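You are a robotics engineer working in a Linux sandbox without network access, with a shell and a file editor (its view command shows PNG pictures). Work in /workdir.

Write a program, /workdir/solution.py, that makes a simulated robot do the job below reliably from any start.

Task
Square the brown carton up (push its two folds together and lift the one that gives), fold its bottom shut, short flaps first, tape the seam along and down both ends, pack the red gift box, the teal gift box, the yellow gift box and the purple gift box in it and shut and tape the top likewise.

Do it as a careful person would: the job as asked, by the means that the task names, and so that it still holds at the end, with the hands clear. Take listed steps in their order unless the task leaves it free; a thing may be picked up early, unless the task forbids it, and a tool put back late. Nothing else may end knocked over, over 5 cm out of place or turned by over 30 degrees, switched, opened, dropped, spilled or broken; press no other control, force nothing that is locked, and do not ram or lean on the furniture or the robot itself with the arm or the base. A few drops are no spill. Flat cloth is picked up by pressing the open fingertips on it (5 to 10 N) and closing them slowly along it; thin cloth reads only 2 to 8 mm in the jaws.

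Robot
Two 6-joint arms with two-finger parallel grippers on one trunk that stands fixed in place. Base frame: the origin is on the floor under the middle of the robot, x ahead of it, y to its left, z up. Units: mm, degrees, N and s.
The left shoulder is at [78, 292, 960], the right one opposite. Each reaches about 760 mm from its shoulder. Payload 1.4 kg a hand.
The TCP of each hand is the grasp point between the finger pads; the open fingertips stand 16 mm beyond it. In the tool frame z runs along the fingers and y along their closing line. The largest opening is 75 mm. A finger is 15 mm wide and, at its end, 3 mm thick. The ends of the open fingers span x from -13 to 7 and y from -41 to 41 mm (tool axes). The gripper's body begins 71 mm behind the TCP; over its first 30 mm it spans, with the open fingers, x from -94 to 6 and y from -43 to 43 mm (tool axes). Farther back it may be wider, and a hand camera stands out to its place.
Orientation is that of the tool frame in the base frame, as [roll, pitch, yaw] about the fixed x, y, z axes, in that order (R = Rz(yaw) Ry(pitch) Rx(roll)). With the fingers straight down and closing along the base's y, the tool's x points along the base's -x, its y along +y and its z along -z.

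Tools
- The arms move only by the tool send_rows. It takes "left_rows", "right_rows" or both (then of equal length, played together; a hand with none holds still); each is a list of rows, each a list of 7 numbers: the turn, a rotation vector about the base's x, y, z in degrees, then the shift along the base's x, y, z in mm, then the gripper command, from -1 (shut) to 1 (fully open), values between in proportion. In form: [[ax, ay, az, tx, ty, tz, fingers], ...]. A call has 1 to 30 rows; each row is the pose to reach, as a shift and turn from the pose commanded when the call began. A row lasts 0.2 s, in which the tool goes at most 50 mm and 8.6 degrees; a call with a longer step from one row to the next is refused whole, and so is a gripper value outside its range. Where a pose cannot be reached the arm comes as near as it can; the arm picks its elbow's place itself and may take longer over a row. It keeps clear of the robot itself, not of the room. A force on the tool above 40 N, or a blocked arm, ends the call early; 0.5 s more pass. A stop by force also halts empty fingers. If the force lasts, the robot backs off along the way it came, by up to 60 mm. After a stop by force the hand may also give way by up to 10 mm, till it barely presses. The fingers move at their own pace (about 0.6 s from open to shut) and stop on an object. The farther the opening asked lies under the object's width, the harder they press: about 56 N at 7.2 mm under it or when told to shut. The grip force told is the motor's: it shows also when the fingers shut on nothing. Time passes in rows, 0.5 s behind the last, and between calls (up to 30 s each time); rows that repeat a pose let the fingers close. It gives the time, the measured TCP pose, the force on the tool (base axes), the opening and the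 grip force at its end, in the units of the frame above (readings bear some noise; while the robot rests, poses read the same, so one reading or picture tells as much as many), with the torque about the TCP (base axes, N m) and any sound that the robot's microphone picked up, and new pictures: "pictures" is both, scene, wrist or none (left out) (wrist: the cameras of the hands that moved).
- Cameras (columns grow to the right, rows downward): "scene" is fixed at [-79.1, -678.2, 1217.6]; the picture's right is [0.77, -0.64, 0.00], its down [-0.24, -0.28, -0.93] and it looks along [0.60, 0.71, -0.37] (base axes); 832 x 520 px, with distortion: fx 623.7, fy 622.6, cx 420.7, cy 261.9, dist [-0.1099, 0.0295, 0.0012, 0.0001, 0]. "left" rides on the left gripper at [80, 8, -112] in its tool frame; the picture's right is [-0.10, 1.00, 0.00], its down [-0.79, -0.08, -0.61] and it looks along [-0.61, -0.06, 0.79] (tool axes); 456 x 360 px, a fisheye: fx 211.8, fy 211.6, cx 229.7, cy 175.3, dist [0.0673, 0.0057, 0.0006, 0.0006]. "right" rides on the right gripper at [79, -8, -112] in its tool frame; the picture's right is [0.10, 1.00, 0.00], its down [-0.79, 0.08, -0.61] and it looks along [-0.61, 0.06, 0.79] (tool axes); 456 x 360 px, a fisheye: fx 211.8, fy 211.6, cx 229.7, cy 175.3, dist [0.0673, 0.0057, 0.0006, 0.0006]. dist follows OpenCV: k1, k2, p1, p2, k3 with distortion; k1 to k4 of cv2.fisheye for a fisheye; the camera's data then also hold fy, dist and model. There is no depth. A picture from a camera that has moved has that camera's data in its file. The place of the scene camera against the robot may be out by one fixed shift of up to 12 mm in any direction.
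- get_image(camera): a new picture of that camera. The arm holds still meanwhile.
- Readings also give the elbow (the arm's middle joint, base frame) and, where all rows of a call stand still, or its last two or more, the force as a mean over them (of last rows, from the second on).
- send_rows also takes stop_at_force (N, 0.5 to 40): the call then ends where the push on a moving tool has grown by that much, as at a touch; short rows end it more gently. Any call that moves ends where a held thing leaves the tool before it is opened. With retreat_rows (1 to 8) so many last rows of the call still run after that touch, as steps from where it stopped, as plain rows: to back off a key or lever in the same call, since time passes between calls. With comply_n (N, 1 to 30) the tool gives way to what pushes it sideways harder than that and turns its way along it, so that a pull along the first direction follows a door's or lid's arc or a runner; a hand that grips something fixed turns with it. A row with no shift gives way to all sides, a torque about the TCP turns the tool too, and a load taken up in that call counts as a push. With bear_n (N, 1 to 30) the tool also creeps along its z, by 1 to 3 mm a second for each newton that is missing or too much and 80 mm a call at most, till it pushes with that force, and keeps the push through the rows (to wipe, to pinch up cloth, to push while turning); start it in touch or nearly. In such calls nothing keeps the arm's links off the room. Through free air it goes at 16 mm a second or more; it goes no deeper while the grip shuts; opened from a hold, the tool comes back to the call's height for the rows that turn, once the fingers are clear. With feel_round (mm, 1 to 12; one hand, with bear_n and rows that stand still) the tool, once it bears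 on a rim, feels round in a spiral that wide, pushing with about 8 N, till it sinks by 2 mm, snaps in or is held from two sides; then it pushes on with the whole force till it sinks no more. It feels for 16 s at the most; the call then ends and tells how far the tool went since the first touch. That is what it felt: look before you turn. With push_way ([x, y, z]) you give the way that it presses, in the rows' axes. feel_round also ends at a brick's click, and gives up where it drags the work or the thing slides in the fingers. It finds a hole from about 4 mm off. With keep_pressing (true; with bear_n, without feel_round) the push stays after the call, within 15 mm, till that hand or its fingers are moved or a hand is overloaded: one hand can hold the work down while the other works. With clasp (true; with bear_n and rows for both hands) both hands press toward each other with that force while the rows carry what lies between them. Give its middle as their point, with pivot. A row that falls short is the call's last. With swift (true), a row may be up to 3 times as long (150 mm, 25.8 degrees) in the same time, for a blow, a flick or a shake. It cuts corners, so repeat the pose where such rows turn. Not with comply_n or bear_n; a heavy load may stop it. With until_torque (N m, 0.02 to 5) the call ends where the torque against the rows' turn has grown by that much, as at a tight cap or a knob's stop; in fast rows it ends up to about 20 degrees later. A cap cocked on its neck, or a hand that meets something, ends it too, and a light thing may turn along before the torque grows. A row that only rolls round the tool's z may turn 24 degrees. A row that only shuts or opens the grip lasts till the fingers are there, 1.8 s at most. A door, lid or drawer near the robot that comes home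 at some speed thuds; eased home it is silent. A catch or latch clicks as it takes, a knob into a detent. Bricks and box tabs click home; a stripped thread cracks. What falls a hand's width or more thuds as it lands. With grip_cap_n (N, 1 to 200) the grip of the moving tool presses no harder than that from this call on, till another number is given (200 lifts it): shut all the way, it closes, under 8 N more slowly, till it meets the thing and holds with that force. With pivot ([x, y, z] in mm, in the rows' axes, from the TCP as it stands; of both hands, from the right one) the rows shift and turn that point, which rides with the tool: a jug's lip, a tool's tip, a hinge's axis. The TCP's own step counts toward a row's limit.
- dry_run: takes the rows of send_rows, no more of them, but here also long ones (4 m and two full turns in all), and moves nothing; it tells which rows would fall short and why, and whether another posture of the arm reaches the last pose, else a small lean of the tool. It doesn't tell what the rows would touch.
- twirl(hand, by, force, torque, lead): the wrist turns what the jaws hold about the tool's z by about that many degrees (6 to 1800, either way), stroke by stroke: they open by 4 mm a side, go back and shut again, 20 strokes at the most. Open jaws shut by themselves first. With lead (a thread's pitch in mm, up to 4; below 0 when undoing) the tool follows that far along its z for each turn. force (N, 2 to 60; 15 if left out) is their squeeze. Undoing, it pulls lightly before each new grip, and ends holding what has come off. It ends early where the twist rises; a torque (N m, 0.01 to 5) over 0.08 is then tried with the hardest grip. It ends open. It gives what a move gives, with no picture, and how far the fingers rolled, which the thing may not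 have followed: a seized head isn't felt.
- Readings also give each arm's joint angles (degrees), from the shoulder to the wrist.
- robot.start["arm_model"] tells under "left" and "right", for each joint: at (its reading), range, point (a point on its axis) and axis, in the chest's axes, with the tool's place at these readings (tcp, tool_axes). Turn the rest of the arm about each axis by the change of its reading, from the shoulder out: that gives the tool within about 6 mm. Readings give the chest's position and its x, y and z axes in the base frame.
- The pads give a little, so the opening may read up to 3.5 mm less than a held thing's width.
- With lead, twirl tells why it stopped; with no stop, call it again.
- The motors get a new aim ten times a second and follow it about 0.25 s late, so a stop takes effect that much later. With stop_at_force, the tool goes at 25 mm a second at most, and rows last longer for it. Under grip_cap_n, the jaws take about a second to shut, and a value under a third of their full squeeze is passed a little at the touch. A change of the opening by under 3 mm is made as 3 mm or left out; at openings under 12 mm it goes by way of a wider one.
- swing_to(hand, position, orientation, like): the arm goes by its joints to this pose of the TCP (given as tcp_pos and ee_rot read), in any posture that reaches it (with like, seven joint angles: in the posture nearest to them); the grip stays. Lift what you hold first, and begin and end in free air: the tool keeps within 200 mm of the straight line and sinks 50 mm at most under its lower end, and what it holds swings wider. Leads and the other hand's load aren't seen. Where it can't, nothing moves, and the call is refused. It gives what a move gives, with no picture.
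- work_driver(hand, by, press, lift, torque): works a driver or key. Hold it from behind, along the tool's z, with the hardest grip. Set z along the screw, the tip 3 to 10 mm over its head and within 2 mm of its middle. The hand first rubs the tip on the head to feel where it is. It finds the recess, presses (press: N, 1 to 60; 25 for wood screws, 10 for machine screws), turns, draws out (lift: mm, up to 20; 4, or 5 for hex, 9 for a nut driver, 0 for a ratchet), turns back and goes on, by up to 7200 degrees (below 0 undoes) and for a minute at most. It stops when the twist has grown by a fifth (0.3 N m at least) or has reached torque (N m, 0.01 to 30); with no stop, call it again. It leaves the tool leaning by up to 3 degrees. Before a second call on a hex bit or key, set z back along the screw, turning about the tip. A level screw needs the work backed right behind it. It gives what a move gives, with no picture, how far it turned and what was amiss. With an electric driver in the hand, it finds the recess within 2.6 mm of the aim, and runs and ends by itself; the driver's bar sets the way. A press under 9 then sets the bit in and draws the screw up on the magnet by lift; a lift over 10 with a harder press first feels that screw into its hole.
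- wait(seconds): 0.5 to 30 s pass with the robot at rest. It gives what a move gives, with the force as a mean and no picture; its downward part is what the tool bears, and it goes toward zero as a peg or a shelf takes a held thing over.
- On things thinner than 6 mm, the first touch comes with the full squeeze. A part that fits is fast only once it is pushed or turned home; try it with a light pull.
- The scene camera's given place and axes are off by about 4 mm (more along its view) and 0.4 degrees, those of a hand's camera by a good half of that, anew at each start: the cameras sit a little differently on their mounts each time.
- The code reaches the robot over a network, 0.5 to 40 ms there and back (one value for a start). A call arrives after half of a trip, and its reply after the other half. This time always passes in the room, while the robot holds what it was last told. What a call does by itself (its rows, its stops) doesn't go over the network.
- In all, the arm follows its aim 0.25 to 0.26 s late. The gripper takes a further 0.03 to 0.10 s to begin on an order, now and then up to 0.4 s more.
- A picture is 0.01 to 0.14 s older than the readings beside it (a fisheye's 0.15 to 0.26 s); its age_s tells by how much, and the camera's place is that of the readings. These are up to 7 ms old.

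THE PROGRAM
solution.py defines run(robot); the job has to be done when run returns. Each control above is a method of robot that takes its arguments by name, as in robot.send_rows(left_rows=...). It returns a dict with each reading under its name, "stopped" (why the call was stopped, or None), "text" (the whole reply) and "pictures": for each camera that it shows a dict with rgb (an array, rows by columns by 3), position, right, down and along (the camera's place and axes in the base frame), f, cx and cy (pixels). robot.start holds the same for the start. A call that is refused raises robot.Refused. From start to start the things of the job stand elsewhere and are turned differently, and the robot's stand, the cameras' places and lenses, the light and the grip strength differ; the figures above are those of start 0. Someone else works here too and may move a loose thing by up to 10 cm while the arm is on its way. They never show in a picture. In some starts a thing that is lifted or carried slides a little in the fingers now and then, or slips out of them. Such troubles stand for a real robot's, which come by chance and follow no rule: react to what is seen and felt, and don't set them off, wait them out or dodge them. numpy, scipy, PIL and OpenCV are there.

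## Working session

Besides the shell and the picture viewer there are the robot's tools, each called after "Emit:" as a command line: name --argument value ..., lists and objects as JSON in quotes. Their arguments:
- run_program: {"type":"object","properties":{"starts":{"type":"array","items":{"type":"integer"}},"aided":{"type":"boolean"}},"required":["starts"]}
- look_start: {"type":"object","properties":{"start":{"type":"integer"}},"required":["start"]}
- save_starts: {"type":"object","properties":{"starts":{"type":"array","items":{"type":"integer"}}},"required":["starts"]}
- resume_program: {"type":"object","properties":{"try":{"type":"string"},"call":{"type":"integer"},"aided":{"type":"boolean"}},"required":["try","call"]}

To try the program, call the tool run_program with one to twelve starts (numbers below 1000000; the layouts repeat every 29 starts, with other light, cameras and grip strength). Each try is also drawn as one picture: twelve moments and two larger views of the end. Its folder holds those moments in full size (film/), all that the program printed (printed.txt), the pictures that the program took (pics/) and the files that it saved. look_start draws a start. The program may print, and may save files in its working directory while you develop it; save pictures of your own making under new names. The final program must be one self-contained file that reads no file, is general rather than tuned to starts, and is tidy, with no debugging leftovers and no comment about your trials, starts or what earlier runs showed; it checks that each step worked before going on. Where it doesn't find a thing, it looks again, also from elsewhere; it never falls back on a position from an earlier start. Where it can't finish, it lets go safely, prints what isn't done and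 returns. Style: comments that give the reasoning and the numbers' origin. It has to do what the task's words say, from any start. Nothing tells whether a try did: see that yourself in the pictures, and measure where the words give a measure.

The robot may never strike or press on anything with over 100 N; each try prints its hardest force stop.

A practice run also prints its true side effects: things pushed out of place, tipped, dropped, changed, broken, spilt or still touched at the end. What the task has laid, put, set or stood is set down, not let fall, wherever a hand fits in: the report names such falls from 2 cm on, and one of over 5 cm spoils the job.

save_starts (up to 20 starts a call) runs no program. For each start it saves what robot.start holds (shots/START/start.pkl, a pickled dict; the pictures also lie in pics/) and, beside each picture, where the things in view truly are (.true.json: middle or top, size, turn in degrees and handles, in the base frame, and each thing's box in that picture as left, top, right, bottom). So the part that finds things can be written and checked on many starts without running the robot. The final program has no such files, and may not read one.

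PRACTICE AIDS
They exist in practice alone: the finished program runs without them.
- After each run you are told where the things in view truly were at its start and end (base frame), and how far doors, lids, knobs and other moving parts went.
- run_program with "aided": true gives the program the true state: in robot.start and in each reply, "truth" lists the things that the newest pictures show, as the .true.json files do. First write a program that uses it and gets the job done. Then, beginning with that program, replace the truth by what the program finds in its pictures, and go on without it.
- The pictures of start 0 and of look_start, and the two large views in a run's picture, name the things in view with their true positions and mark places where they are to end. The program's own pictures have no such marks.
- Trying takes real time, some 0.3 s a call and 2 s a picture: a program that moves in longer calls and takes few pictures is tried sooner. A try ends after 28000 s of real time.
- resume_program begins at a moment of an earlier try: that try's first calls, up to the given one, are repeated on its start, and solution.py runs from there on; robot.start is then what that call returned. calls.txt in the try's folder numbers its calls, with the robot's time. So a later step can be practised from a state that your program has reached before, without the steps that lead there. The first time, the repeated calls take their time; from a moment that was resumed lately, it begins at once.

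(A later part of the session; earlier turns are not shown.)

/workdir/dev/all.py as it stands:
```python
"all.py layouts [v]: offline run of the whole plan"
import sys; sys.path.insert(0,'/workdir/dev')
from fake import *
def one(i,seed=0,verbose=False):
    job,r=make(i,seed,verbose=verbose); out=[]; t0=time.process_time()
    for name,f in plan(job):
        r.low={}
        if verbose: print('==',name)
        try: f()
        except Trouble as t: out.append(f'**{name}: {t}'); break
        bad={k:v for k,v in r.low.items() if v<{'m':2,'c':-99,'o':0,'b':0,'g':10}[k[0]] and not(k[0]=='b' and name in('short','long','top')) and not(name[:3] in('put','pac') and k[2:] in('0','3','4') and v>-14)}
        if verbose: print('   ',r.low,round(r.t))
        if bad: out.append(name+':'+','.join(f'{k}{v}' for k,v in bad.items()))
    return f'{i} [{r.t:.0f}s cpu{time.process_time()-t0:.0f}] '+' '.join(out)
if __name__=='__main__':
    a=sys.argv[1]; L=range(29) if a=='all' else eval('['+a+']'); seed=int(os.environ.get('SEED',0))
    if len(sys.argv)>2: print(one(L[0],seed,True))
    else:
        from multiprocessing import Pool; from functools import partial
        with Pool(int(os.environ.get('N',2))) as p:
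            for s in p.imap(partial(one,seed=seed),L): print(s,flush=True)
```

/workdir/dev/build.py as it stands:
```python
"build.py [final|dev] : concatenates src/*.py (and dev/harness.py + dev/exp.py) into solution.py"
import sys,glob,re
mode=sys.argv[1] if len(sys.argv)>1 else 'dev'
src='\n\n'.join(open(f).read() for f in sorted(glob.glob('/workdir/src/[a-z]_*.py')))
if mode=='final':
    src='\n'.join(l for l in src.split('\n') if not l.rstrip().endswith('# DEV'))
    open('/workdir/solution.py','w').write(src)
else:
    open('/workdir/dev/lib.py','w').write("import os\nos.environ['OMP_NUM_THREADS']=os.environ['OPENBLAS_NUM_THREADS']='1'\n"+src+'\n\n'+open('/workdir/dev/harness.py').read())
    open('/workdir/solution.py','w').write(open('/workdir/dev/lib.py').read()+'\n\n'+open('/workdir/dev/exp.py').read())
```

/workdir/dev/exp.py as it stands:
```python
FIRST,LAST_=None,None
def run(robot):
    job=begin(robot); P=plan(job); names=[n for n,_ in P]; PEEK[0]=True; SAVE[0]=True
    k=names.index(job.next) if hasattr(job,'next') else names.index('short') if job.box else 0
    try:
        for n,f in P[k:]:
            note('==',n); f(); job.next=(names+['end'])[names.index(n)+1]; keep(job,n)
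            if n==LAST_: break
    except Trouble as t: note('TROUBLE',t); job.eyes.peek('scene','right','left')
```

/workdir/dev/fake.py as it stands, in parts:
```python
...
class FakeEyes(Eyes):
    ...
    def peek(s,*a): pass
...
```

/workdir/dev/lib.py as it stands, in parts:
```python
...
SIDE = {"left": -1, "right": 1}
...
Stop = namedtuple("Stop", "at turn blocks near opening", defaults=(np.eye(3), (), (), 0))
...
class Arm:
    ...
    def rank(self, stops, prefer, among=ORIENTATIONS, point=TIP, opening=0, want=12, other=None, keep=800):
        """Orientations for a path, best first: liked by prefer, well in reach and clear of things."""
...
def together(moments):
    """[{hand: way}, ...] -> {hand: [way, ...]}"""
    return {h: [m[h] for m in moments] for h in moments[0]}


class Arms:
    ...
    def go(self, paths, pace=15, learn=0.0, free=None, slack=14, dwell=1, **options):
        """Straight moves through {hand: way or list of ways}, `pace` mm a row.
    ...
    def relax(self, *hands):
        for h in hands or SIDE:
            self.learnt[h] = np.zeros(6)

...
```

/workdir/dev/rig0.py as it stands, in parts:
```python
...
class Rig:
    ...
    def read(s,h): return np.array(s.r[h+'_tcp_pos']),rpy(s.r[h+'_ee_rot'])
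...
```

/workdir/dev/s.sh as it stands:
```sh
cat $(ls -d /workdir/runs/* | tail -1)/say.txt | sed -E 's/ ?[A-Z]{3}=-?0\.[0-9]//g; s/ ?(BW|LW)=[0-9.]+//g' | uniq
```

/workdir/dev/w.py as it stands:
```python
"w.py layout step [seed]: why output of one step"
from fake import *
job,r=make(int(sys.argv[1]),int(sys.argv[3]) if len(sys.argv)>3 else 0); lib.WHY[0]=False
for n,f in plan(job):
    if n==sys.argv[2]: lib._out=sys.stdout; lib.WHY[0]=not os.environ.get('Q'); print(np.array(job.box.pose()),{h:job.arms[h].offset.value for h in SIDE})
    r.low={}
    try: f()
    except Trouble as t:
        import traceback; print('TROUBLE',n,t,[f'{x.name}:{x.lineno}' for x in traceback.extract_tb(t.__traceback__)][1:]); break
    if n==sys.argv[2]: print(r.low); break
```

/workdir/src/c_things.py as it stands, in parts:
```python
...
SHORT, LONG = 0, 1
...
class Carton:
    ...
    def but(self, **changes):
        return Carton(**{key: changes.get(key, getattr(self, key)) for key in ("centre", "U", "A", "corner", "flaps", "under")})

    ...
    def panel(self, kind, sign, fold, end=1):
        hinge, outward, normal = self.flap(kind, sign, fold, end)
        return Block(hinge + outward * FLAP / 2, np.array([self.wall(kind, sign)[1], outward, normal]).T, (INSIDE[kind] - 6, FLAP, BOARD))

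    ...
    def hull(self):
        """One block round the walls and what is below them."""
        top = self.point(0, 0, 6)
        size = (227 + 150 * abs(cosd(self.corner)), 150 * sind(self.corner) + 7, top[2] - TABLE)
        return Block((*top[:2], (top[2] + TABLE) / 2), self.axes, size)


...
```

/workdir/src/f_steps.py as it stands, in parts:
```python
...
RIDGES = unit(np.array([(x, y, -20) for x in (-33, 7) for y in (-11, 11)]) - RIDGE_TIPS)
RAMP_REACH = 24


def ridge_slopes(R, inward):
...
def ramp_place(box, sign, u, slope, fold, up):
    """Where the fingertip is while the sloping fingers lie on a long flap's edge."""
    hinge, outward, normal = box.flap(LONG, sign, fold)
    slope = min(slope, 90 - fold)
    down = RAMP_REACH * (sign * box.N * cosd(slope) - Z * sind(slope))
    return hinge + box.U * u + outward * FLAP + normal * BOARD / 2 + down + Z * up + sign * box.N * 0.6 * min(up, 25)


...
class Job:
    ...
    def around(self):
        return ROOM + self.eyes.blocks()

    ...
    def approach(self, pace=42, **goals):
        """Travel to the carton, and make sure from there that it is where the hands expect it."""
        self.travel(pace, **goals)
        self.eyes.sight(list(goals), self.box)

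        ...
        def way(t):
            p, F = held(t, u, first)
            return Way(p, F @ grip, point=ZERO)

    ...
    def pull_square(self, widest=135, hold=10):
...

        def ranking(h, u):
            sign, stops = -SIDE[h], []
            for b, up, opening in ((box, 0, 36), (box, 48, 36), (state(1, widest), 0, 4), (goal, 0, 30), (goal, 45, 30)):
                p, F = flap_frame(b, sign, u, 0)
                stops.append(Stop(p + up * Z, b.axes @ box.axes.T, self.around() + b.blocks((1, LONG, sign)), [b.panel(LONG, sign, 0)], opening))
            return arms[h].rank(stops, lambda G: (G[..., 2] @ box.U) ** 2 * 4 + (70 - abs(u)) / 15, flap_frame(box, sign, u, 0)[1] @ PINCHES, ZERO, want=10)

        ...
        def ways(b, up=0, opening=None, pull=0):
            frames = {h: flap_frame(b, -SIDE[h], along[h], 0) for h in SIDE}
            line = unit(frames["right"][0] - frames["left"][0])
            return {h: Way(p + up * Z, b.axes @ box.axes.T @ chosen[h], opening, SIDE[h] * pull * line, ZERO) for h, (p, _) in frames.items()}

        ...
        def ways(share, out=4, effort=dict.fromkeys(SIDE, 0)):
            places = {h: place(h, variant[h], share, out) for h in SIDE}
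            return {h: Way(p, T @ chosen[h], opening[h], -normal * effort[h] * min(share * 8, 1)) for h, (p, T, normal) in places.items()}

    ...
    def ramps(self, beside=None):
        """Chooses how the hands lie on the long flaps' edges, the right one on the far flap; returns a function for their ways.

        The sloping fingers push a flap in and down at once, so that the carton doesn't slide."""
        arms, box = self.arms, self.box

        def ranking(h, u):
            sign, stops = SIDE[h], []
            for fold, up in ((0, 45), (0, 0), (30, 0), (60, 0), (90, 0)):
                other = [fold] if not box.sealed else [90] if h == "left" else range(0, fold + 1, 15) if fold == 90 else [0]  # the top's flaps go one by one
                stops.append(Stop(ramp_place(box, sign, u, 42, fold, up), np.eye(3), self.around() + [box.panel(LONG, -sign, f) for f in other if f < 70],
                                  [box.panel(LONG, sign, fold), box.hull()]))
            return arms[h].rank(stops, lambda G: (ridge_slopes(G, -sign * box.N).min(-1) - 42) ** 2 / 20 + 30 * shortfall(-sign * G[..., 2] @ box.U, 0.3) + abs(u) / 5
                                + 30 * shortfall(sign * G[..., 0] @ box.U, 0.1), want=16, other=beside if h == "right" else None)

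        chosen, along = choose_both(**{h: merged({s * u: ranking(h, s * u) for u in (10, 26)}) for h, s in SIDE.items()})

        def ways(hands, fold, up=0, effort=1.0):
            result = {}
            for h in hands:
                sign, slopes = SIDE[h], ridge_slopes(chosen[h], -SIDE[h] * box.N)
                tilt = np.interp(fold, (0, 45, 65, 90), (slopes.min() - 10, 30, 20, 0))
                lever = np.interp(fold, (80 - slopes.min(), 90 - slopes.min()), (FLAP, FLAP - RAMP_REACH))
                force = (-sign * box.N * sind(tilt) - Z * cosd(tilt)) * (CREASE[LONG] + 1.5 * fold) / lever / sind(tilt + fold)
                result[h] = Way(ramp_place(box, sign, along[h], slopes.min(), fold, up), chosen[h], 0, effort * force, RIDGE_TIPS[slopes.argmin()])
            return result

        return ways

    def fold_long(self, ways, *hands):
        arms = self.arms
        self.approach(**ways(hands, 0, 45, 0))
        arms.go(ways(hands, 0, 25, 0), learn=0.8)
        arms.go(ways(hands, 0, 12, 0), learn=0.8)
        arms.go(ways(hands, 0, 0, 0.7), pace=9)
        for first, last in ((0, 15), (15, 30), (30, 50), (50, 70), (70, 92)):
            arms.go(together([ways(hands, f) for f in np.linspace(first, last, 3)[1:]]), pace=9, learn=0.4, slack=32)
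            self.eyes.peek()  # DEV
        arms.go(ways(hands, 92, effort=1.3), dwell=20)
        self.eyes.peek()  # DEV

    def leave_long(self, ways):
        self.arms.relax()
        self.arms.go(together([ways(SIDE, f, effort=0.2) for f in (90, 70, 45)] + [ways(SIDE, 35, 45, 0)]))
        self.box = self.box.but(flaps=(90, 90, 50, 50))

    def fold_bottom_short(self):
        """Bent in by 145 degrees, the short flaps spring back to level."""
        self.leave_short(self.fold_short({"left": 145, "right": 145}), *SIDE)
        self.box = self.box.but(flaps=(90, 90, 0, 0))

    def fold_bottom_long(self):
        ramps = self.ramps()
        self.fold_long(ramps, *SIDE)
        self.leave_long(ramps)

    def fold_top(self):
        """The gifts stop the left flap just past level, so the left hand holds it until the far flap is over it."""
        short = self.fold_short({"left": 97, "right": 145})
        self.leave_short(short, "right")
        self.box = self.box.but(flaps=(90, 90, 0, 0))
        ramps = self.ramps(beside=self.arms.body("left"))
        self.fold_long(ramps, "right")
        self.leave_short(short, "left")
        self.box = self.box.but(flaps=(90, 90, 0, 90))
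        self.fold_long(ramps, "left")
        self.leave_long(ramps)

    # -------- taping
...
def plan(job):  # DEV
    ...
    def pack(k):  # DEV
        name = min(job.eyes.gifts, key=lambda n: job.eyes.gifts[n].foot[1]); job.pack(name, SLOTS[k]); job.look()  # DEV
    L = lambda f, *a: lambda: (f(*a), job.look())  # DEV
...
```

```bash
cd /workdir; sed -i 's/ranking(h, s \* u) for u in (10, 26)})/ranking(h, s * u) for u in (10, 26, 42)[:2 + box.sealed]})/' src/f_steps.py; python3 dev/build.py; cd dev; python3 w.py 5 top | grep -A6 "why right\|both" | tail -26 | cut -c1-200
```

```text
short 0.7 [68.05 101] [4.57 4.9]
short 0.9 [85.02 126.03] [4.57 5.01]
--
why right 30.8 [[-0.41 -0.79 -0.45] [0.32 0.34 -0.89]]
   0 (556,-88,948) (23,42,55,59,79,-35) m17 c60@0 n60
   1 (544,-97,903) (23,37,73,46,79,-35) m34 c60@0 n60
   2 (513,-119,894) (21,29,88,39,78,-37) m52 c38@12 n60
   3 (492,-134,871) (20,25,99,32,78,-37) m61 c18@12 n60
   4 (485,-139,845) (20,25,105,26,78,-38) m67 c5@16 n60
why right 34.1 [[-0.41 -0.79 -0.45] [0.32 0.34 -0.89]]
   0 (565,-101,948) (21,43,53,60,78,-37) m15 c60@0 n60
   1 (553,-110,903) (21,38,71,47,78,-37) m32 c60@0 n60
   2 (522,-132,894) (19,30,86,40,77,-38) m50 c38@12 n60
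   3 (501,-147,871) (18,26,98,33,77,-39) m60 c18@12 n60
   4 (495,-152,845) (18,26,103,27,77,-40) m66 c5@16 n60
why right 37.9 [[-0.41 -0.79 -0.45] [0.32 0.34 -0.89]]
   0 (575,-114,948) (19,45,50,62,77,-39) m13 c60@0 n60
   1 (563,-123,903) (19,39,69,48,77,-39) m29 c60@0 n60
   2 (531,-145,894) (17,31,85,41,76,-40) m48 c38@12 n60
   3 (510,-160,871) (16,27,96,34,76,-41) m59 c18@12 n60
   4 (504,-165,845) (16,28,101,28,76,-42) m65 c5@16 n60
both [33.85 23 5 26.66] 22.3 4.0 -10.0 10.0 [[-0.84 -0.54 -0.08] [0.41 -0.53 -0.74]] [[-0.62 -0.56 -0.55] [0.21 0.56 -0.8]]
travel {'right': (373, 33)}
travel {'left': (454, 23)}
travel {'left': (594, 14), 'right': (345, 36)}
{'ml': 8, 'cl': 8, 'mr': 12, 'cr': 11, 'gap': 25, 'ol': 35, 'bl': -6, 'or': 60, 'br': 2}
```

```bash
cd /workdir; python3 - <<'E'
p='src/f_steps.py'; s=open(p).read()
a=s.index("        def ranking(h, u):\n            sign, stops = SIDE[h], []\n            for fold, up in")
b=s.index("            return arms[h].rank(stops, lambda G: (ridge_slopes")
s=s[:a]+"""        # (near flap, far flap, height over their edges); on the top, the far flap goes first
        moments = [(0, 0, 45), (0, 0, 0), *([(0, 30, 0), (0, HALF_SHUT, 0), (30, HALF_SHUT, 0)] if box.sealed else [(30, 30, 0)]), (HALF_SHUT, HALF_SHUT, 0), (90, 90, 0)]

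        def ranking(h, u):
            sign, stops = SIDE[h], []
            for near, far, up in moments:
                own, other = (far, near)[::sign]
                stops.append(Stop(ramp_place(box, sign, u, 42, own, up), np.eye(3), self.around() + [box.panel(LONG, -sign, other)][:other < 90],
                                  [box.panel(LONG, sign, own), box.hull()]))
"""+s[b:]
s=s.replace("for u in (10, 26, 42)[:2 + box.sealed]})","for u in (10, 26)})")
a=s.index("    def fold_long(self"); b=s.index("    def fold_bottom_short")
s=s[:a]+'''    def start_long(self, ways, *hands):
        arms = self.arms
        self.approach(**ways(hands, 0, 45, 0))
        arms.go(ways(hands, 0, 25, 0), learn=0.8)
        arms.go(ways(hands, 0, 12, 0), learn=0.8)
        arms.go(ways(hands, 0, 0, 0.7), pace=9)
        self.bend_long(ways, hands, (0, 15, 32, HALF_SHUT))

    def bend_long(self, ways, hands, folds):
        for first, last in zip(folds, folds[1:]):
            self.arms.go(together([ways(hands, f) for f in np.linspace(first, last, 3)[1:]]), pace=9, learn=0.4, slack=26)
            self.eyes.peek()  # DEV

    def finish_long(self, ways):
        """Pressed flat for a while, the long flaps spring back only half way."""
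        arms = self.arms
        self.bend_long(ways, SIDE, (HALF_SHUT, 72, 92))
        arms.go(ways(SIDE, 92, effort=1.3), dwell=20)
        self.eyes.peek()  # DEV
        arms.relax()
        arms.go(together([ways(SIDE, f, effort=0.2) for f in (90, 70, 45)] + [ways(SIDE, 35, 45, 0)]))
        self.box = self.box.but(flaps=(90, 90, 50, 50))

'''+s[b:]
s=s.replace("""        self.fold_long(ramps, *SIDE)
        self.leave_long(ramps)
""","""        self.start_long(ramps, *SIDE)
        self.finish_long(ramps)
""")
s=s.replace("""        self.fold_long(ramps, "right")
""","""        self.start_long(ramps, "right")
""").replace("""        self.box = self.box.but(flaps=(90, 90, 0, 90))
        self.fold_long(ramps, "left")
        self.leave_long(ramps)
""","""        self.box = self.box.but(flaps=(90, 90, 0, HALF_SHUT))
        self.start_long(ramps, "left")
        self.finish_long(ramps)
""")
s=s.replace("RAMP_REACH = 24\n","RAMP_REACH = 24\nHALF_SHUT = 54  # from 45 degrees on, a long flap keeps the short ones down\n")
open(p,'w').write(s)
E
python3 dev/build.py; cd dev; python3 w.py 5 top | grep -A7 "why right\|both" | tail -22 | cut -c1-200
```

```text
--
why right 2.5 [[0.12 -0.66 -0.74] [0.02 0.75 -0.66]]
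   0 (556,-88,948) (13,46,53,66,43,-77) m15 c60@0 n60
   1 (544,-97,903) (12,42,70,54,43,-77) m30 c60@0 n42
   2 (513,-119,894) (10,35,84,50,43,-80) m40 c46@12 n42
   3 (494,-132,875) (9,32,93,45,43,-82) m40 c28@12 n44
   4 (494,-132,875) (9,32,93,45,43,-82) m40 c17@12 n44
   5 (494,-132,875) (9,32,93,45,43,-82) m40 c21@12 n44
   6 (485,-139,845) (8,33,99,39,42,-83) m39 c60@0 n23
why right 5.2 [[-0.09 -0.61 -0.79] [0.09 0.78 -0.62]]
   0 (565,-101,948) (10,45,58,59,41,-63) m19 c60@0 n60
   1 (553,-110,903) (9,42,72,48,41,-64) m33 c60@0 n34
   2 (522,-132,894) (7,35,86,44,40,-68) m38 c32@12 n34
   3 (504,-145,875) (5,33,94,40,40,-70) m37 c21@12 n36
   4 (504,-145,875) (5,33,94,40,40,-70) m37 c16@12 n36
   5 (504,-145,875) (5,33,94,40,40,-70) m37 c19@12 n36
   6 (495,-152,845) (5,34,100,34,39,-71) m37 c60@0 n19
both [6.72 68 0 31.53] 12.0 11.3 -10.0 10.0 [[-0.82 -0.56 -0.12] [0.49 -0.57 -0.67]] [[0.12 -0.66 -0.74] [0.02 0.75 -0.66]]
travel {'right': (368, 38)}
travel {'left': (415, 24)}
travel {'left': (486, 17), 'right': (553, 38)}
{'ml': 8, 'cl': 8, 'mr': 12, 'cr': 11, 'gap': 26, 'ol': 35, 'bl': -7, 'or': 60, 'br': 2}
```

Emit:
resume_program --try "074_start34" --call 430 --aided true

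```text
start 34: the program ran to its end; ended at 1000 s after 125 calls; force stops 0; side effects: none; picture: runs/075_start34/film.png
truly, at the start (base frame, mm): red gift box middle [473.0, 218.0, 786.0], turned -156.0 degrees; brown carton inside top [422.0, -105.0, 818.0], turned -94.0 degrees; teal gift box middle [380.0, 183.0, 786.0], turned -163.0 degrees; yellow gift box middle [509.0, 125.0, 786.0], turned -161.0 degrees; purple gift box middle [415.0, 89.0, 786.0], turned -154.0 degrees; brown carton left bottom flap middle [384.0, -67.0, 748.0], turned to 0.0 degrees (shut 90.0, open 0.0); brown carton front bottom flap middle [378.0, -101.0, 742.0], turned to 0.0 degrees (shut 90.0, open 0.0); gift board middle [444.0, 154.0, 744.0], turned -159.0 degrees; brown carton left wall middle [469.0, -73.0, 748.0], turned to 2.0 degrees (shut 90.0, open 0.0); brown carton back bottom flap middle [367.0, -251.0, 751.0], turned to 0.0 degrees (shut 90.0, open 0.0); brown carton right bottom flap middle [369.0, -286.0, 744.0], turned to -0.0 degrees (shut 90.0, open 0.0); brown carton back wall middle [456.0, -257.0, 751.0], turned to 178.0 degrees (shut 90.0, open 0.0); brown carton left top flap middle [554.0, -79.0, 748.0], turned to 0.0 degrees (shut 90.0, open 0.0); brown carton right wall middle [453.0, -293.0, 744.0], turned to 2.0 degrees (shut 90.0, open 0.0); brown carton front top flap middle [555.0, -114.0, 742.0], turned to 0.0 degrees (shut 90.0, open 0.0); brown carton back top flap middle [544.0, -264.0, 751.0], turned to 0.0 degrees (shut 90.0, open 0.0)
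truly, at the end (base frame, mm): brown carton middle [526.0, -109.0, 792.0], turned -53.0 degrees; brown carton left top flap middle [419.0, -96.0, 839.0], turned to 90.0 degrees (shut 90.0, open 0.0); brown carton back top flap middle [433.0, -177.0, 843.0], turned to 90.2 degrees (shut 90.0, open 0.0); brown carton left wall middle [396.0, -66.0, 792.0], turned to 90.9 degrees (shut 90.0, open 0.0); brown carton back wall middle [402.0, -200.0, 792.0], turned to 89.1 degrees (shut 90.0, open 0.0); brown carton front top flap middle [496.0, -132.0, 843.0], turned to 90.3 degrees (shut 90.0, open 0.0); brown carton right top flap middle [509.0, -213.0, 838.0], turned to 91.8 degrees (shut 90.0, open 0.0); brown carton back bottom flap middle [433.0, -177.0, 742.0], turned to 90.0 degrees (shut 90.0, open 0.0); gift board middle [444.0, 154.0, 744.0], turned -159.0 degrees; brown carton right wall middle [532.0, -244.0, 792.0], turned to 90.9 degrees (shut 90.0, open 0.0)
truly, parts that move: brown carton left bottom flap turns from 90 (shut) to 0 (open) degrees: 0 at the start, 0 to 89.9 on the way, 89.7 at the end; brown carton front bottom flap turns from 90 (shut) to 0 (open) degrees: 0 at the start, 0 to 90.1 on the way, 90 at the end; brown carton left wall turns from 90 (shut) to 0 (open) degrees: 2 at the start, 2 to 90.9 on the way, 90.9 at the end; brown carton back bottom flap turns from 90 (shut) to 0 (open) degrees: 0 at the start, 0 to 90.1 on the way, 90 at the end; brown carton right bottom flap turns from 90 (shut) to 0 (open) degrees: -0 at the start, -0 to 89.9 on the way, 89.9 at the end; brown carton back wall turns from 90 (shut) to 0 (open) degrees: 178 at the start, 89.1 to 178 on the way, 89.1 at the end; brown carton left top flap turns from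 90 (shut) to 0 (open) degrees: 0 at the start, 0 to 102.3 on the way, 90 at the end; brown carton right wall turns from 90 (shut) to 0 (open) degrees: 2 at the start, 2 to 90.9 on the way, 90.9 at the end
```

```bash
cd /workdir; sh dev/s.sh | grep -v "^search\|locate\|^check\|^travel" | sed 's/ p(-.*//' | cut -c1-170 | tail -n +24
```

```text
447 790s  
448 793s r(75,-2,54) e(0,-2,-2) F(0,0,1) o0  
both [10.89 64 13 27.85] 11.8 10.2 -10.0 10.0 [[-0.82 -0.56 -0.12] [0.49 -0.57 -0.67]] [[0.12 -0.62 -0.77] [0.09 0.78 -0.62]]
449 797s r(11,110,114) e(2,-3,4) F(-1,1,-1) o0  
sight [ 0.1  0.  -0.1 -0.4 -0.4  0.9] [ 0.   0.   0.2 -0.  -0.   0.   0.   0.3] 97 34
451 798s r(13,110,92) e(3,-2,2) F(-1,0,-1) o0  
452 799s r(9,104,72) e(0,0,-5) F(0,0,1) o0  
453 802s r(7,89,64) e(-3,-8,-2) F(-1,-1,-6) o0  
454 803s r(7,74,61) e(-3,-3,-2) F(0,-3,-6) o0  
      (466,-153,792)y-52 BBF=90 FBF=90 FTF=18 LBF=90 LTF=102 RTF=92 RW=91
456 804s r(7,55,52) e(-2,-1,-2) F(0,-2,-5) o0  
      (466,-153,792)y-52 BBF=90 FBF=90 FTF=34 LBF=90 LTF=102 RTF=92 RW=91
458 806s r(8,31,28) e(-1,-4,-9) F(0,-4,-5) o0  
      (465,-153,792)y-53 BBF=90 FBF=90 FTF=66 LBF=90 LTF=102 RTF=92 RW=91
460 809s l(-96,-26,64) e(2,0,-2) F(-4,0,2) o0  
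461 813s l(-10,-107,112) e(0,5,2) F(1,0,-1) o0 r(8,29,26) e(-1,-6,-10) F(0,-4,-5) o0  
sight [ 0.   0.   0.  -0.7 -0.9  1.9] [ 0.   0.  -0.  -0.1  0.   0.   0.1  2.7] 74 56
463 814s l(-9,-109,94) e(0,2,5) F(2,-1,-1) o0  
464 815s l(-10,-107,76) e(0,-3,-1) F(1,-1,-1) o0  
465 818s l(-11,-89,65) e(-2,7,0) F(3,2,-8) o0  
466 820s l(-11,-71,59) e(-2,6,-3) F(2,2,-7) o0 r(8,28,25) e(-1,-8,-11) F(0,-3,-5) o0  
      (464,-154,792)y-53 BBF=90 BTF=25 FBF=90 FTF=70 LBF=90 LTF=88 RTF=92 RW=91
468 821s l(-12,-52,47) e(-3,3,-7) F(0,2,-5) o0  
      (464,-154,792)y-53 BBF=90 BTF=41 FBF=90 FTF=70 LBF=90 LTF=88 RTF=92 RW=91
470 823s l(-12,-38,31) e(-2,-3,-6) F(0,3,-7) o0 r(8,26,24) e(-1,-10,-12) F(0,-3,-5) o0  
      (464,-154,792)y-53 BBF=90 BTF=64 FBF=90 FTF=72 LBF=90 LTF=88 RTF=92 RW=91
472 824s l(-11,-33,17) e(-2,-6,-5) F(-1,2,-7) o0 r(6,8,7) e(-4,-20,-14) F(0,0,-6) o0  
      (464,-154,792)y-53 BBF=90 BTF=83 FBF=90 FTF=90 LBF=90 LTF=90 RTF=92 RW=91
474 826s l(-10,-33,12) e(-1,-8,8) F(4,0,-11) o0 r(14,28,7) e(4,3,3) F(0,1,-8) o0  
      (464,-154,792)y-53 BBF=90 BTF=90 FBF=90 FTF=90 LBF=90 LTF=90 RTF=92 RW=91
476 831s l(-9,-33,13) e(1,-8,9) F(5,1,-12) o0 r(14,28,7) e(4,4,3) F(-1,1,-11) o0  
      (464,-154,792)y-53 BBF=90 BTF=90 FBF=90 FTF=90 LBF=90 LTF=90 RTF=92 RW=91
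478 835s l(-10,-65,90) e(0,2,-7) F(-1,0,2) o0 r(12,66,98) e(3,-2,1) F(0,0,-1) o0  
479 840s l(-436,56,150) e(0,0,-1) F(0,0,1) o75 r(-162,-144,151) e(1,2,0) F(0,0,0) o75  
LOOK 81 [ 463.3 -156.6  -53.8   89.7   90.1   90.    50.6   53.2] up
   err [-0.7 -2.1  0.5] -0.6 corner 90.9 LTF=88 BTF=51 FTF=53 BBF=90 RTF=92 LBF=90 FBF=90
483 841s  
=== KEPT top at call 483
== take2
484 847s r(348,-184,10) e(-2,1,3) F(0,1,-1) o52  
485 849s r(350,-185,-24) e(1,0,4) F(0,1,-1) o52  
486 850s r(349,-187,-28) e(0,-1,0) F(0,1,-1) o52  
487 851s r(350,-186,-68) e(0,0,0) F(0,1,-1) o52  
488 853s r(350,-186,-70) e(0,-1,-1) F(0,1,-1) o22  
handle 21.8
489 856s r(349,-186,-2) e(-1,-1,-9) F(0,0,1) o22  
490 857s  
=== KEPT take2 at call 490
== on2
holder 61
491 864s r(236,-20,156) e(70,-20,176) F(0,0,0) o22  
492 867s r(168,1,-14) e(2,1,6) F(0,0,-2) o22  
493 870s l(-53,2,76) e(-3,2,1) F(1,0,-1) o75  
494 871s l(-51,3,58) e(-1,3,0) F(1,0,0) o75 r(144,-3,-44) e(0,-3,-4) F(0,0,0) o22  
495 872s l(-51,2,55) e(-1,2,-3) F(0,0,0) o75 r(146,2,-38) e(2,2,2) F(0,0,0) o22  
496 873s l(-49,0,56) e(1,0,-2) F(-1,0,1) o75  
497 877s l(-53,-3,11) e(-3,-3,1) F(0,0,-11) o51  
498 879s l(-51,-4,12) e(-1,-4,6) F(2,0,-15) o51 r(124,-1,-40) e(-2,-1,0) F(-1,0,0) o22  
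      (464,-154,792)y-53 BBF=90 BTF=90 FTF=90 LTF=90 RTF=92 RW=91 t90 y(-11,41,-58)-0/0
500 882s l(-52,-2,11) e(-2,-2,5) F(4,0,-17) o51 r(125,0,-40) e(-1,0,0) F(-7,0,0) o22  rip
501 884s r(125,0,-19) e(-1,0,-1) F(-6,-1,1) o22  rip
      (464,-154,792)y-53 BBF=90 BTF=90 FTF=90 LTF=90 RTF=92 RW=91 t90 y(-11,41,-58)-0/0
slid -1.2
503 888s r(84,-1,18) e(-16,-1,-3) F(0,-1,1) o22  rip
504 891s r(71,0,19) e(1,0,1) F(-1,0,-9) o22  rip, rip
505 893s r(47,1,20) e(2,1,1) F(-1,0,-9) o22  rip
      (464,-154,792)y-53 BBF=90 BTF=90 FTF=90 LTF=90 RTF=92 RW=91 t90 y(-9,41,-58)-0/0
press 0.4 13.9 -78.0 [[0.34 -0.52 0.78] [0.47 -0.62 -0.62]]
507 898s l(-51,0,57) e(-1,0,-3) F(0,0,1) o49  
508 906s l(-76,57,53) e(2,-1,3) F(0,0,0) o1  
509 907s l(-77,58,23) e(1,0,3) F(1,0,0) o1  
510 911s l(-76,60,12) e(2,2,6) F(1,0,-14) o1  
      (464,-154,792)y-53 BBF=90 BTF=90 FTF=90 LTF=90 RTF=92 RW=91 t90 y(-9,41,-58)-0/0
512 914s r(-2,1,20) e(-7,1,1) F(-1,0,-7) o22  rip, rip
513 917s r(-38,0,19) e(-3,0,1) F(0,0,-7) o22  rip, rip
514 919s r(-67,-1,19) e(-2,-1,0) F(0,0,-7) o22  rip
515 922s r(-90,-2,18) e(0,-2,0) F(0,0,-7) o22  rip
516 923s  
=== KEPT on2 at call 516
== off2
517 926s r(-132,-3,-5) e(4,-3,-3) F(0,0,0) o22  rip
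      (464,-154,792)y-53 BBF=90 BTF=90 FTF=90 LTF=90 RTF=92 RW=91 t90 y(-9,41,-58)-0/0
519 928s r(-128,-1,-4) e(-2,-1,2) F(4,1,-1) o22  
slid -1.6
520 930s l(-79,59,13) e(-3,1,7) F(0,-1,-14) o1 r(-126,-1,-4) e(0,-1,2) F(7,1,-1) o22  rip
      (464,-154,792)y-53 BBF=90 BTF=90 FTF=90 LTF=90 RTF=92 RW=91 t90 y(-8,41,-58)-0/0
522 931s r(-126,-1,-27) e(0,-1,1) F(7,1,-2) o22  rip
      (464,-154,792)y-53 BBF=90 BTF=90 FTF=90 LTF=90 RTF=92 RW=91 t90 y(-7,42,-58)-0/0
524 933s r(-126,-1,-49) e(0,-1,1) F(7,1,-2) o22  rip, snap, rip
      (464,-154,792)y-53 BBF=90 BTF=90 FTF=90 LTF=90 RTF=92 RW=91 t90 y(-7,42,-58)1/0
526 936s r(-126,-1,-49) e(3,-1,1) F(4,0,-1) o22  snap
527 938s l(-79,59,14) e(-2,1,-6) F(-1,0,0) o1 r(-166,0,-29) e(0,0,1) F(0,0,0) o22  
528 946s l(-503,119,146) e(23,9,0) F(0,0,-1) o1 r(-166,0,-29) e(-292,0,-109) F(0,0,0) o22  
529 947s l(-523,110,146) e(3,0,0) F(0,0,0) o1  
530 953s r(141,49,163) e(15,49,83) F(0,0,-1) o22  
531 955s r(125,2,84) e(-1,2,4) F(0,0,-1) o22  
532 956s  
=== KEPT off2 at call 532
== put2
533 962s r(349,-171,20) e(-3,14,14) F(0,0,-1) o22  
534 963s r(353,-184,13) e(1,2,6) F(0,0,-1) o22  
535 965s r(352,-185,-38) e(0,1,5) F(0,0,-1) o22  
536 966s r(354,-184,-58) e(1,1,2) F(0,0,-1) o22  
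537 968s r(351,-186,-69) e(-1,-1,-1) F(0,0,-1) o22  
538 970s r(353,-187,-70) e(0,-1,1) F(0,1,-2) o22  
539 971s r(352,-186,-71) e(0,-1,-3) F(0,0,-1) o52  
540 973s r(351,-187,-4) e(-1,-1,-6) F(0,-1,1) o52  
541 974s  
=== KEPT put2 at call 541
== home
542 981s r(355,-226,8) e(1,-2,1) F(0,-1,0) o52  
543 982s r(357,-225,-23) e(2,-2,5) F(0,-1,-1) o52  
544 983s r(354,-224,-29) e(-1,-1,-1) F(0,0,-1) o52  
545 984s r(355,-223,-67) e(0,0,2) F(0,0,-1) o52  
546 986s r(355,-224,-70) e(0,0,-2) F(0,0,-1) o22  
handle 21.8
547 990s r(262,-191,-70) e(-1,-1,-2) F(0,0,2) o22  
548 992s r(262,-191,-70) e(-1,-1,1) F(1,0,-2) o22  
549 993s r(262,-191,-70) e(-1,-1,-2) F(0,0,-1) o52  
550 995s r(262,-191,-4) e(-1,-2,-5) F(0,0,2) o52  
551 998s l(-435,55,150) e(0,-2,-1) F(0,0,1) o75 r(-161,-145,150) e(0,0,-1) F(0,0,0) o75  
LOOK 77 [ 463.5 -156.4  -53.4   89.7   90.    90.    86.7   90.3] up
   err [-0.5 -1.4  0.5] -0.8 corner 90.9 LTF=90 BTF=90 FTF=90 BBF=90 RTF=92
555 1000s  
=== KEPT home at call 555
```

View /workdir/runs/075_start34/film.png

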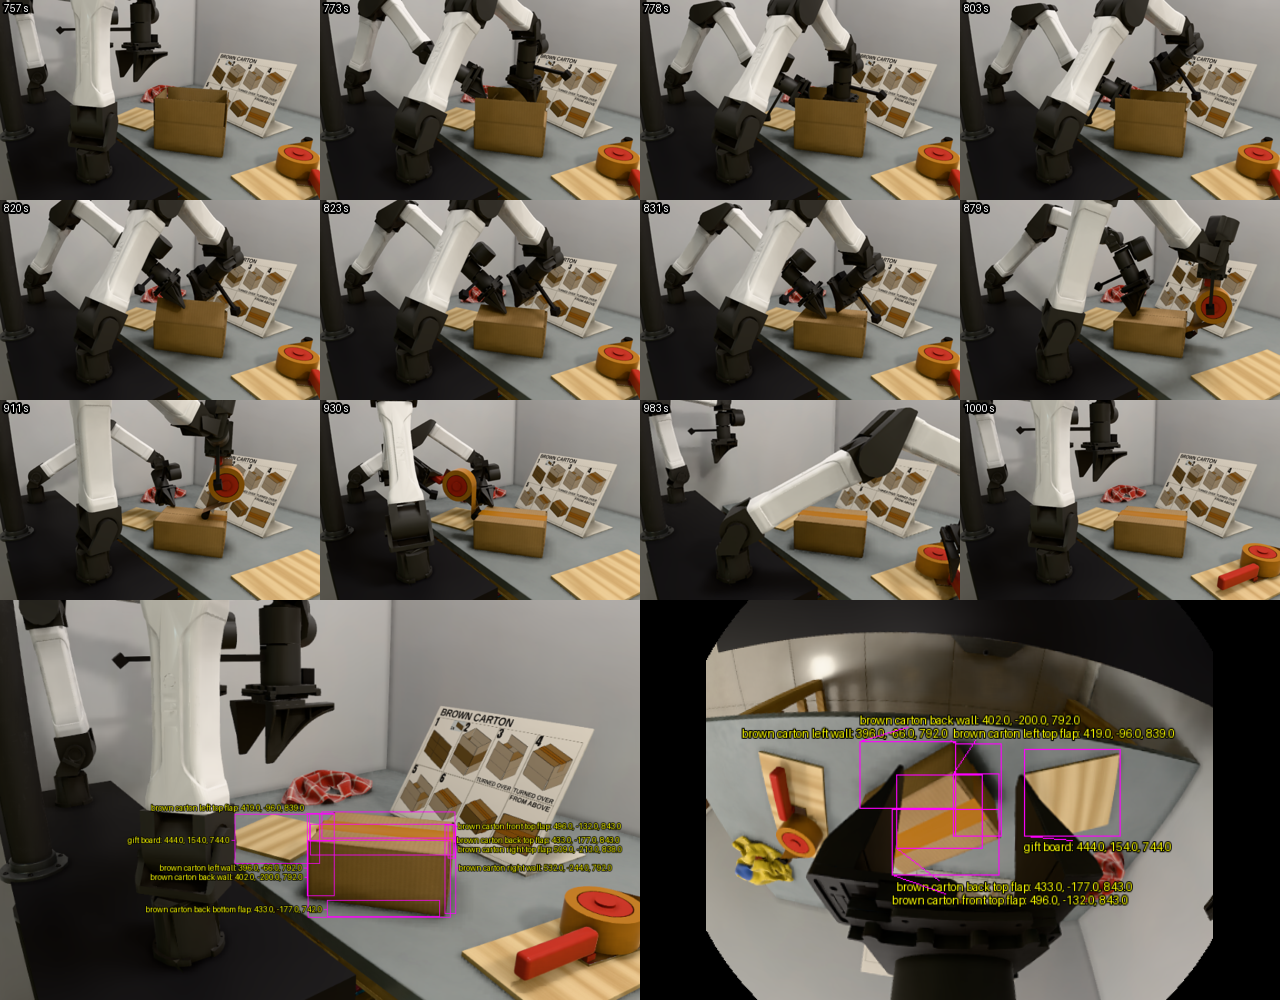

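```bash
cd /workdir
ls runs/075_start34 runs/075_start34/film; ls runs/075_start34/pics | tail -8
```

```text
runs/075_start34:
calls.txt
film
film.png
look482.jpg
look554.jpg
pics
printed.txt
say.txt
sight433.jpg
sight450.jpg
sight462.jpg
solution.py
state.pkl
take432.pkl
take433.pkl
take450.pkl
take462.pkl
take480.pkl
take481.pkl
take482.pkl
take552.pkl
take553.pkl
take554.pkl

runs/075_start34/film:
00_757s.png
01_773s.png
02_778s.png
03_803s.png
04_820s.png
05_823s.png
06_831s.png
07_879s.png
08_911s.png
09_930s.png
10_983s.png
11_1000s.png
578_scene.json
578_scene.png
606_scene.json
606_scene.png
607_right.json
607_right.png
608_left.json
608_left.png
```

```bash
cd /workdir; for r in runs/067_start34 runs/067_start49 runs/071_start34 runs/075_start34; do echo $r; stat -c '%y %n' $r/solution.py $r/say.txt $r/film.png $(ls -t $r/take* | tail -1) | cut -c12-19,36-; tail -2 $r/calls.txt | cut -c1-150; head -2 $r/calls.txt | cut -c1-150; done; nproc; free -m; ps aux --sort=-%cpu | head -5 | cut -c1-200
```

```text
runs/067_start34
05:08:28 runs/067_start34/solution.py
05:13:45 runs/067_start34/say.txt
00:00:00 runs/067_start34/film.png
05:08:31 runs/067_start34/take2.pkl
149 282.7 s swing_to
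150 283.5 s swing_to
1 1.4 s send_rows
2 1.4 s get_image
runs/067_start49
05:08:28 runs/067_start49/solution.py
05:12:34 runs/067_start49/say.txt
00:00:00 runs/067_start49/film.png
05:08:31 runs/067_start49/take2.pkl
114 223.6 s get_image
115 223.7 s get_image
1 1.4 s send_rows
2 1.4 s get_image
runs/071_start34
05:41:39 runs/071_start34/solution.py
05:52:27 runs/071_start34/say.txt
00:00:00 runs/071_start34/film.png
05:45:19 runs/071_start34/take242.pkl
462 808.3 s get_image
463 808.4 s get_image
1 1.4 s send_rows
2 1.4 s get_image
runs/075_start34
06:14:14 runs/075_start34/solution.py
06:21:37 runs/075_start34/say.txt
00:00:00 runs/075_start34/film.png
06:14:26 runs/075_start34/take432.pkl
554 998.4 s get_image
555 999.7 s wait
1 1.4 s send_rows
2 1.4 s get_image
2
               total        used        free      shared  buff/cache   available
Mem:            3984         313        3665          13         228        3671
Swap:              0           0           0
USER       PID %CPU %MEM    VSZ   RSS TTY      STAT START   TIME COMMAND
root         1  0.2  0.3  67012 14080 ?        S<Ll Dec25   1:02 /process_api --firecracker-init --addr 0.0.0.0:2024 --max-ws-buffer-size 32768 --block-local-connections --log-vsock-port 5002 --contro
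root      7162  0.2  0.0      0     0 ?        I    03:55   0:21 [kdamond.0]
root        15  0.0  0.0      0     0 ?        R    Dec25   0:03 [rcu_preempt]
```

```bash
cd /workdir; sed -i 's/name = min(job.eyes.gifts, key=lambda n: job.eyes.gifts\[n\].foot\[1\]); job.pack(name, SLOTS\[k\])/job.pack(GIFTS[k], SLOTS[k])/' src/f_steps.py; python3 dev/build.py; time python3 dev/all.py 0,1,2,3,6,7,8,12
```

```text
0 [767s cpu31] 
1 [780s cpu31] 
2 [795s cpu32] 
3 [816s cpu32] 
6 [789s cpu32] 
7 [807s cpu33] 
8 [829s cpu31] 
12 [767s cpu30] open:ol1-2
real	2m8.777s
user	3m37.908s
sys	0m33.575s
```

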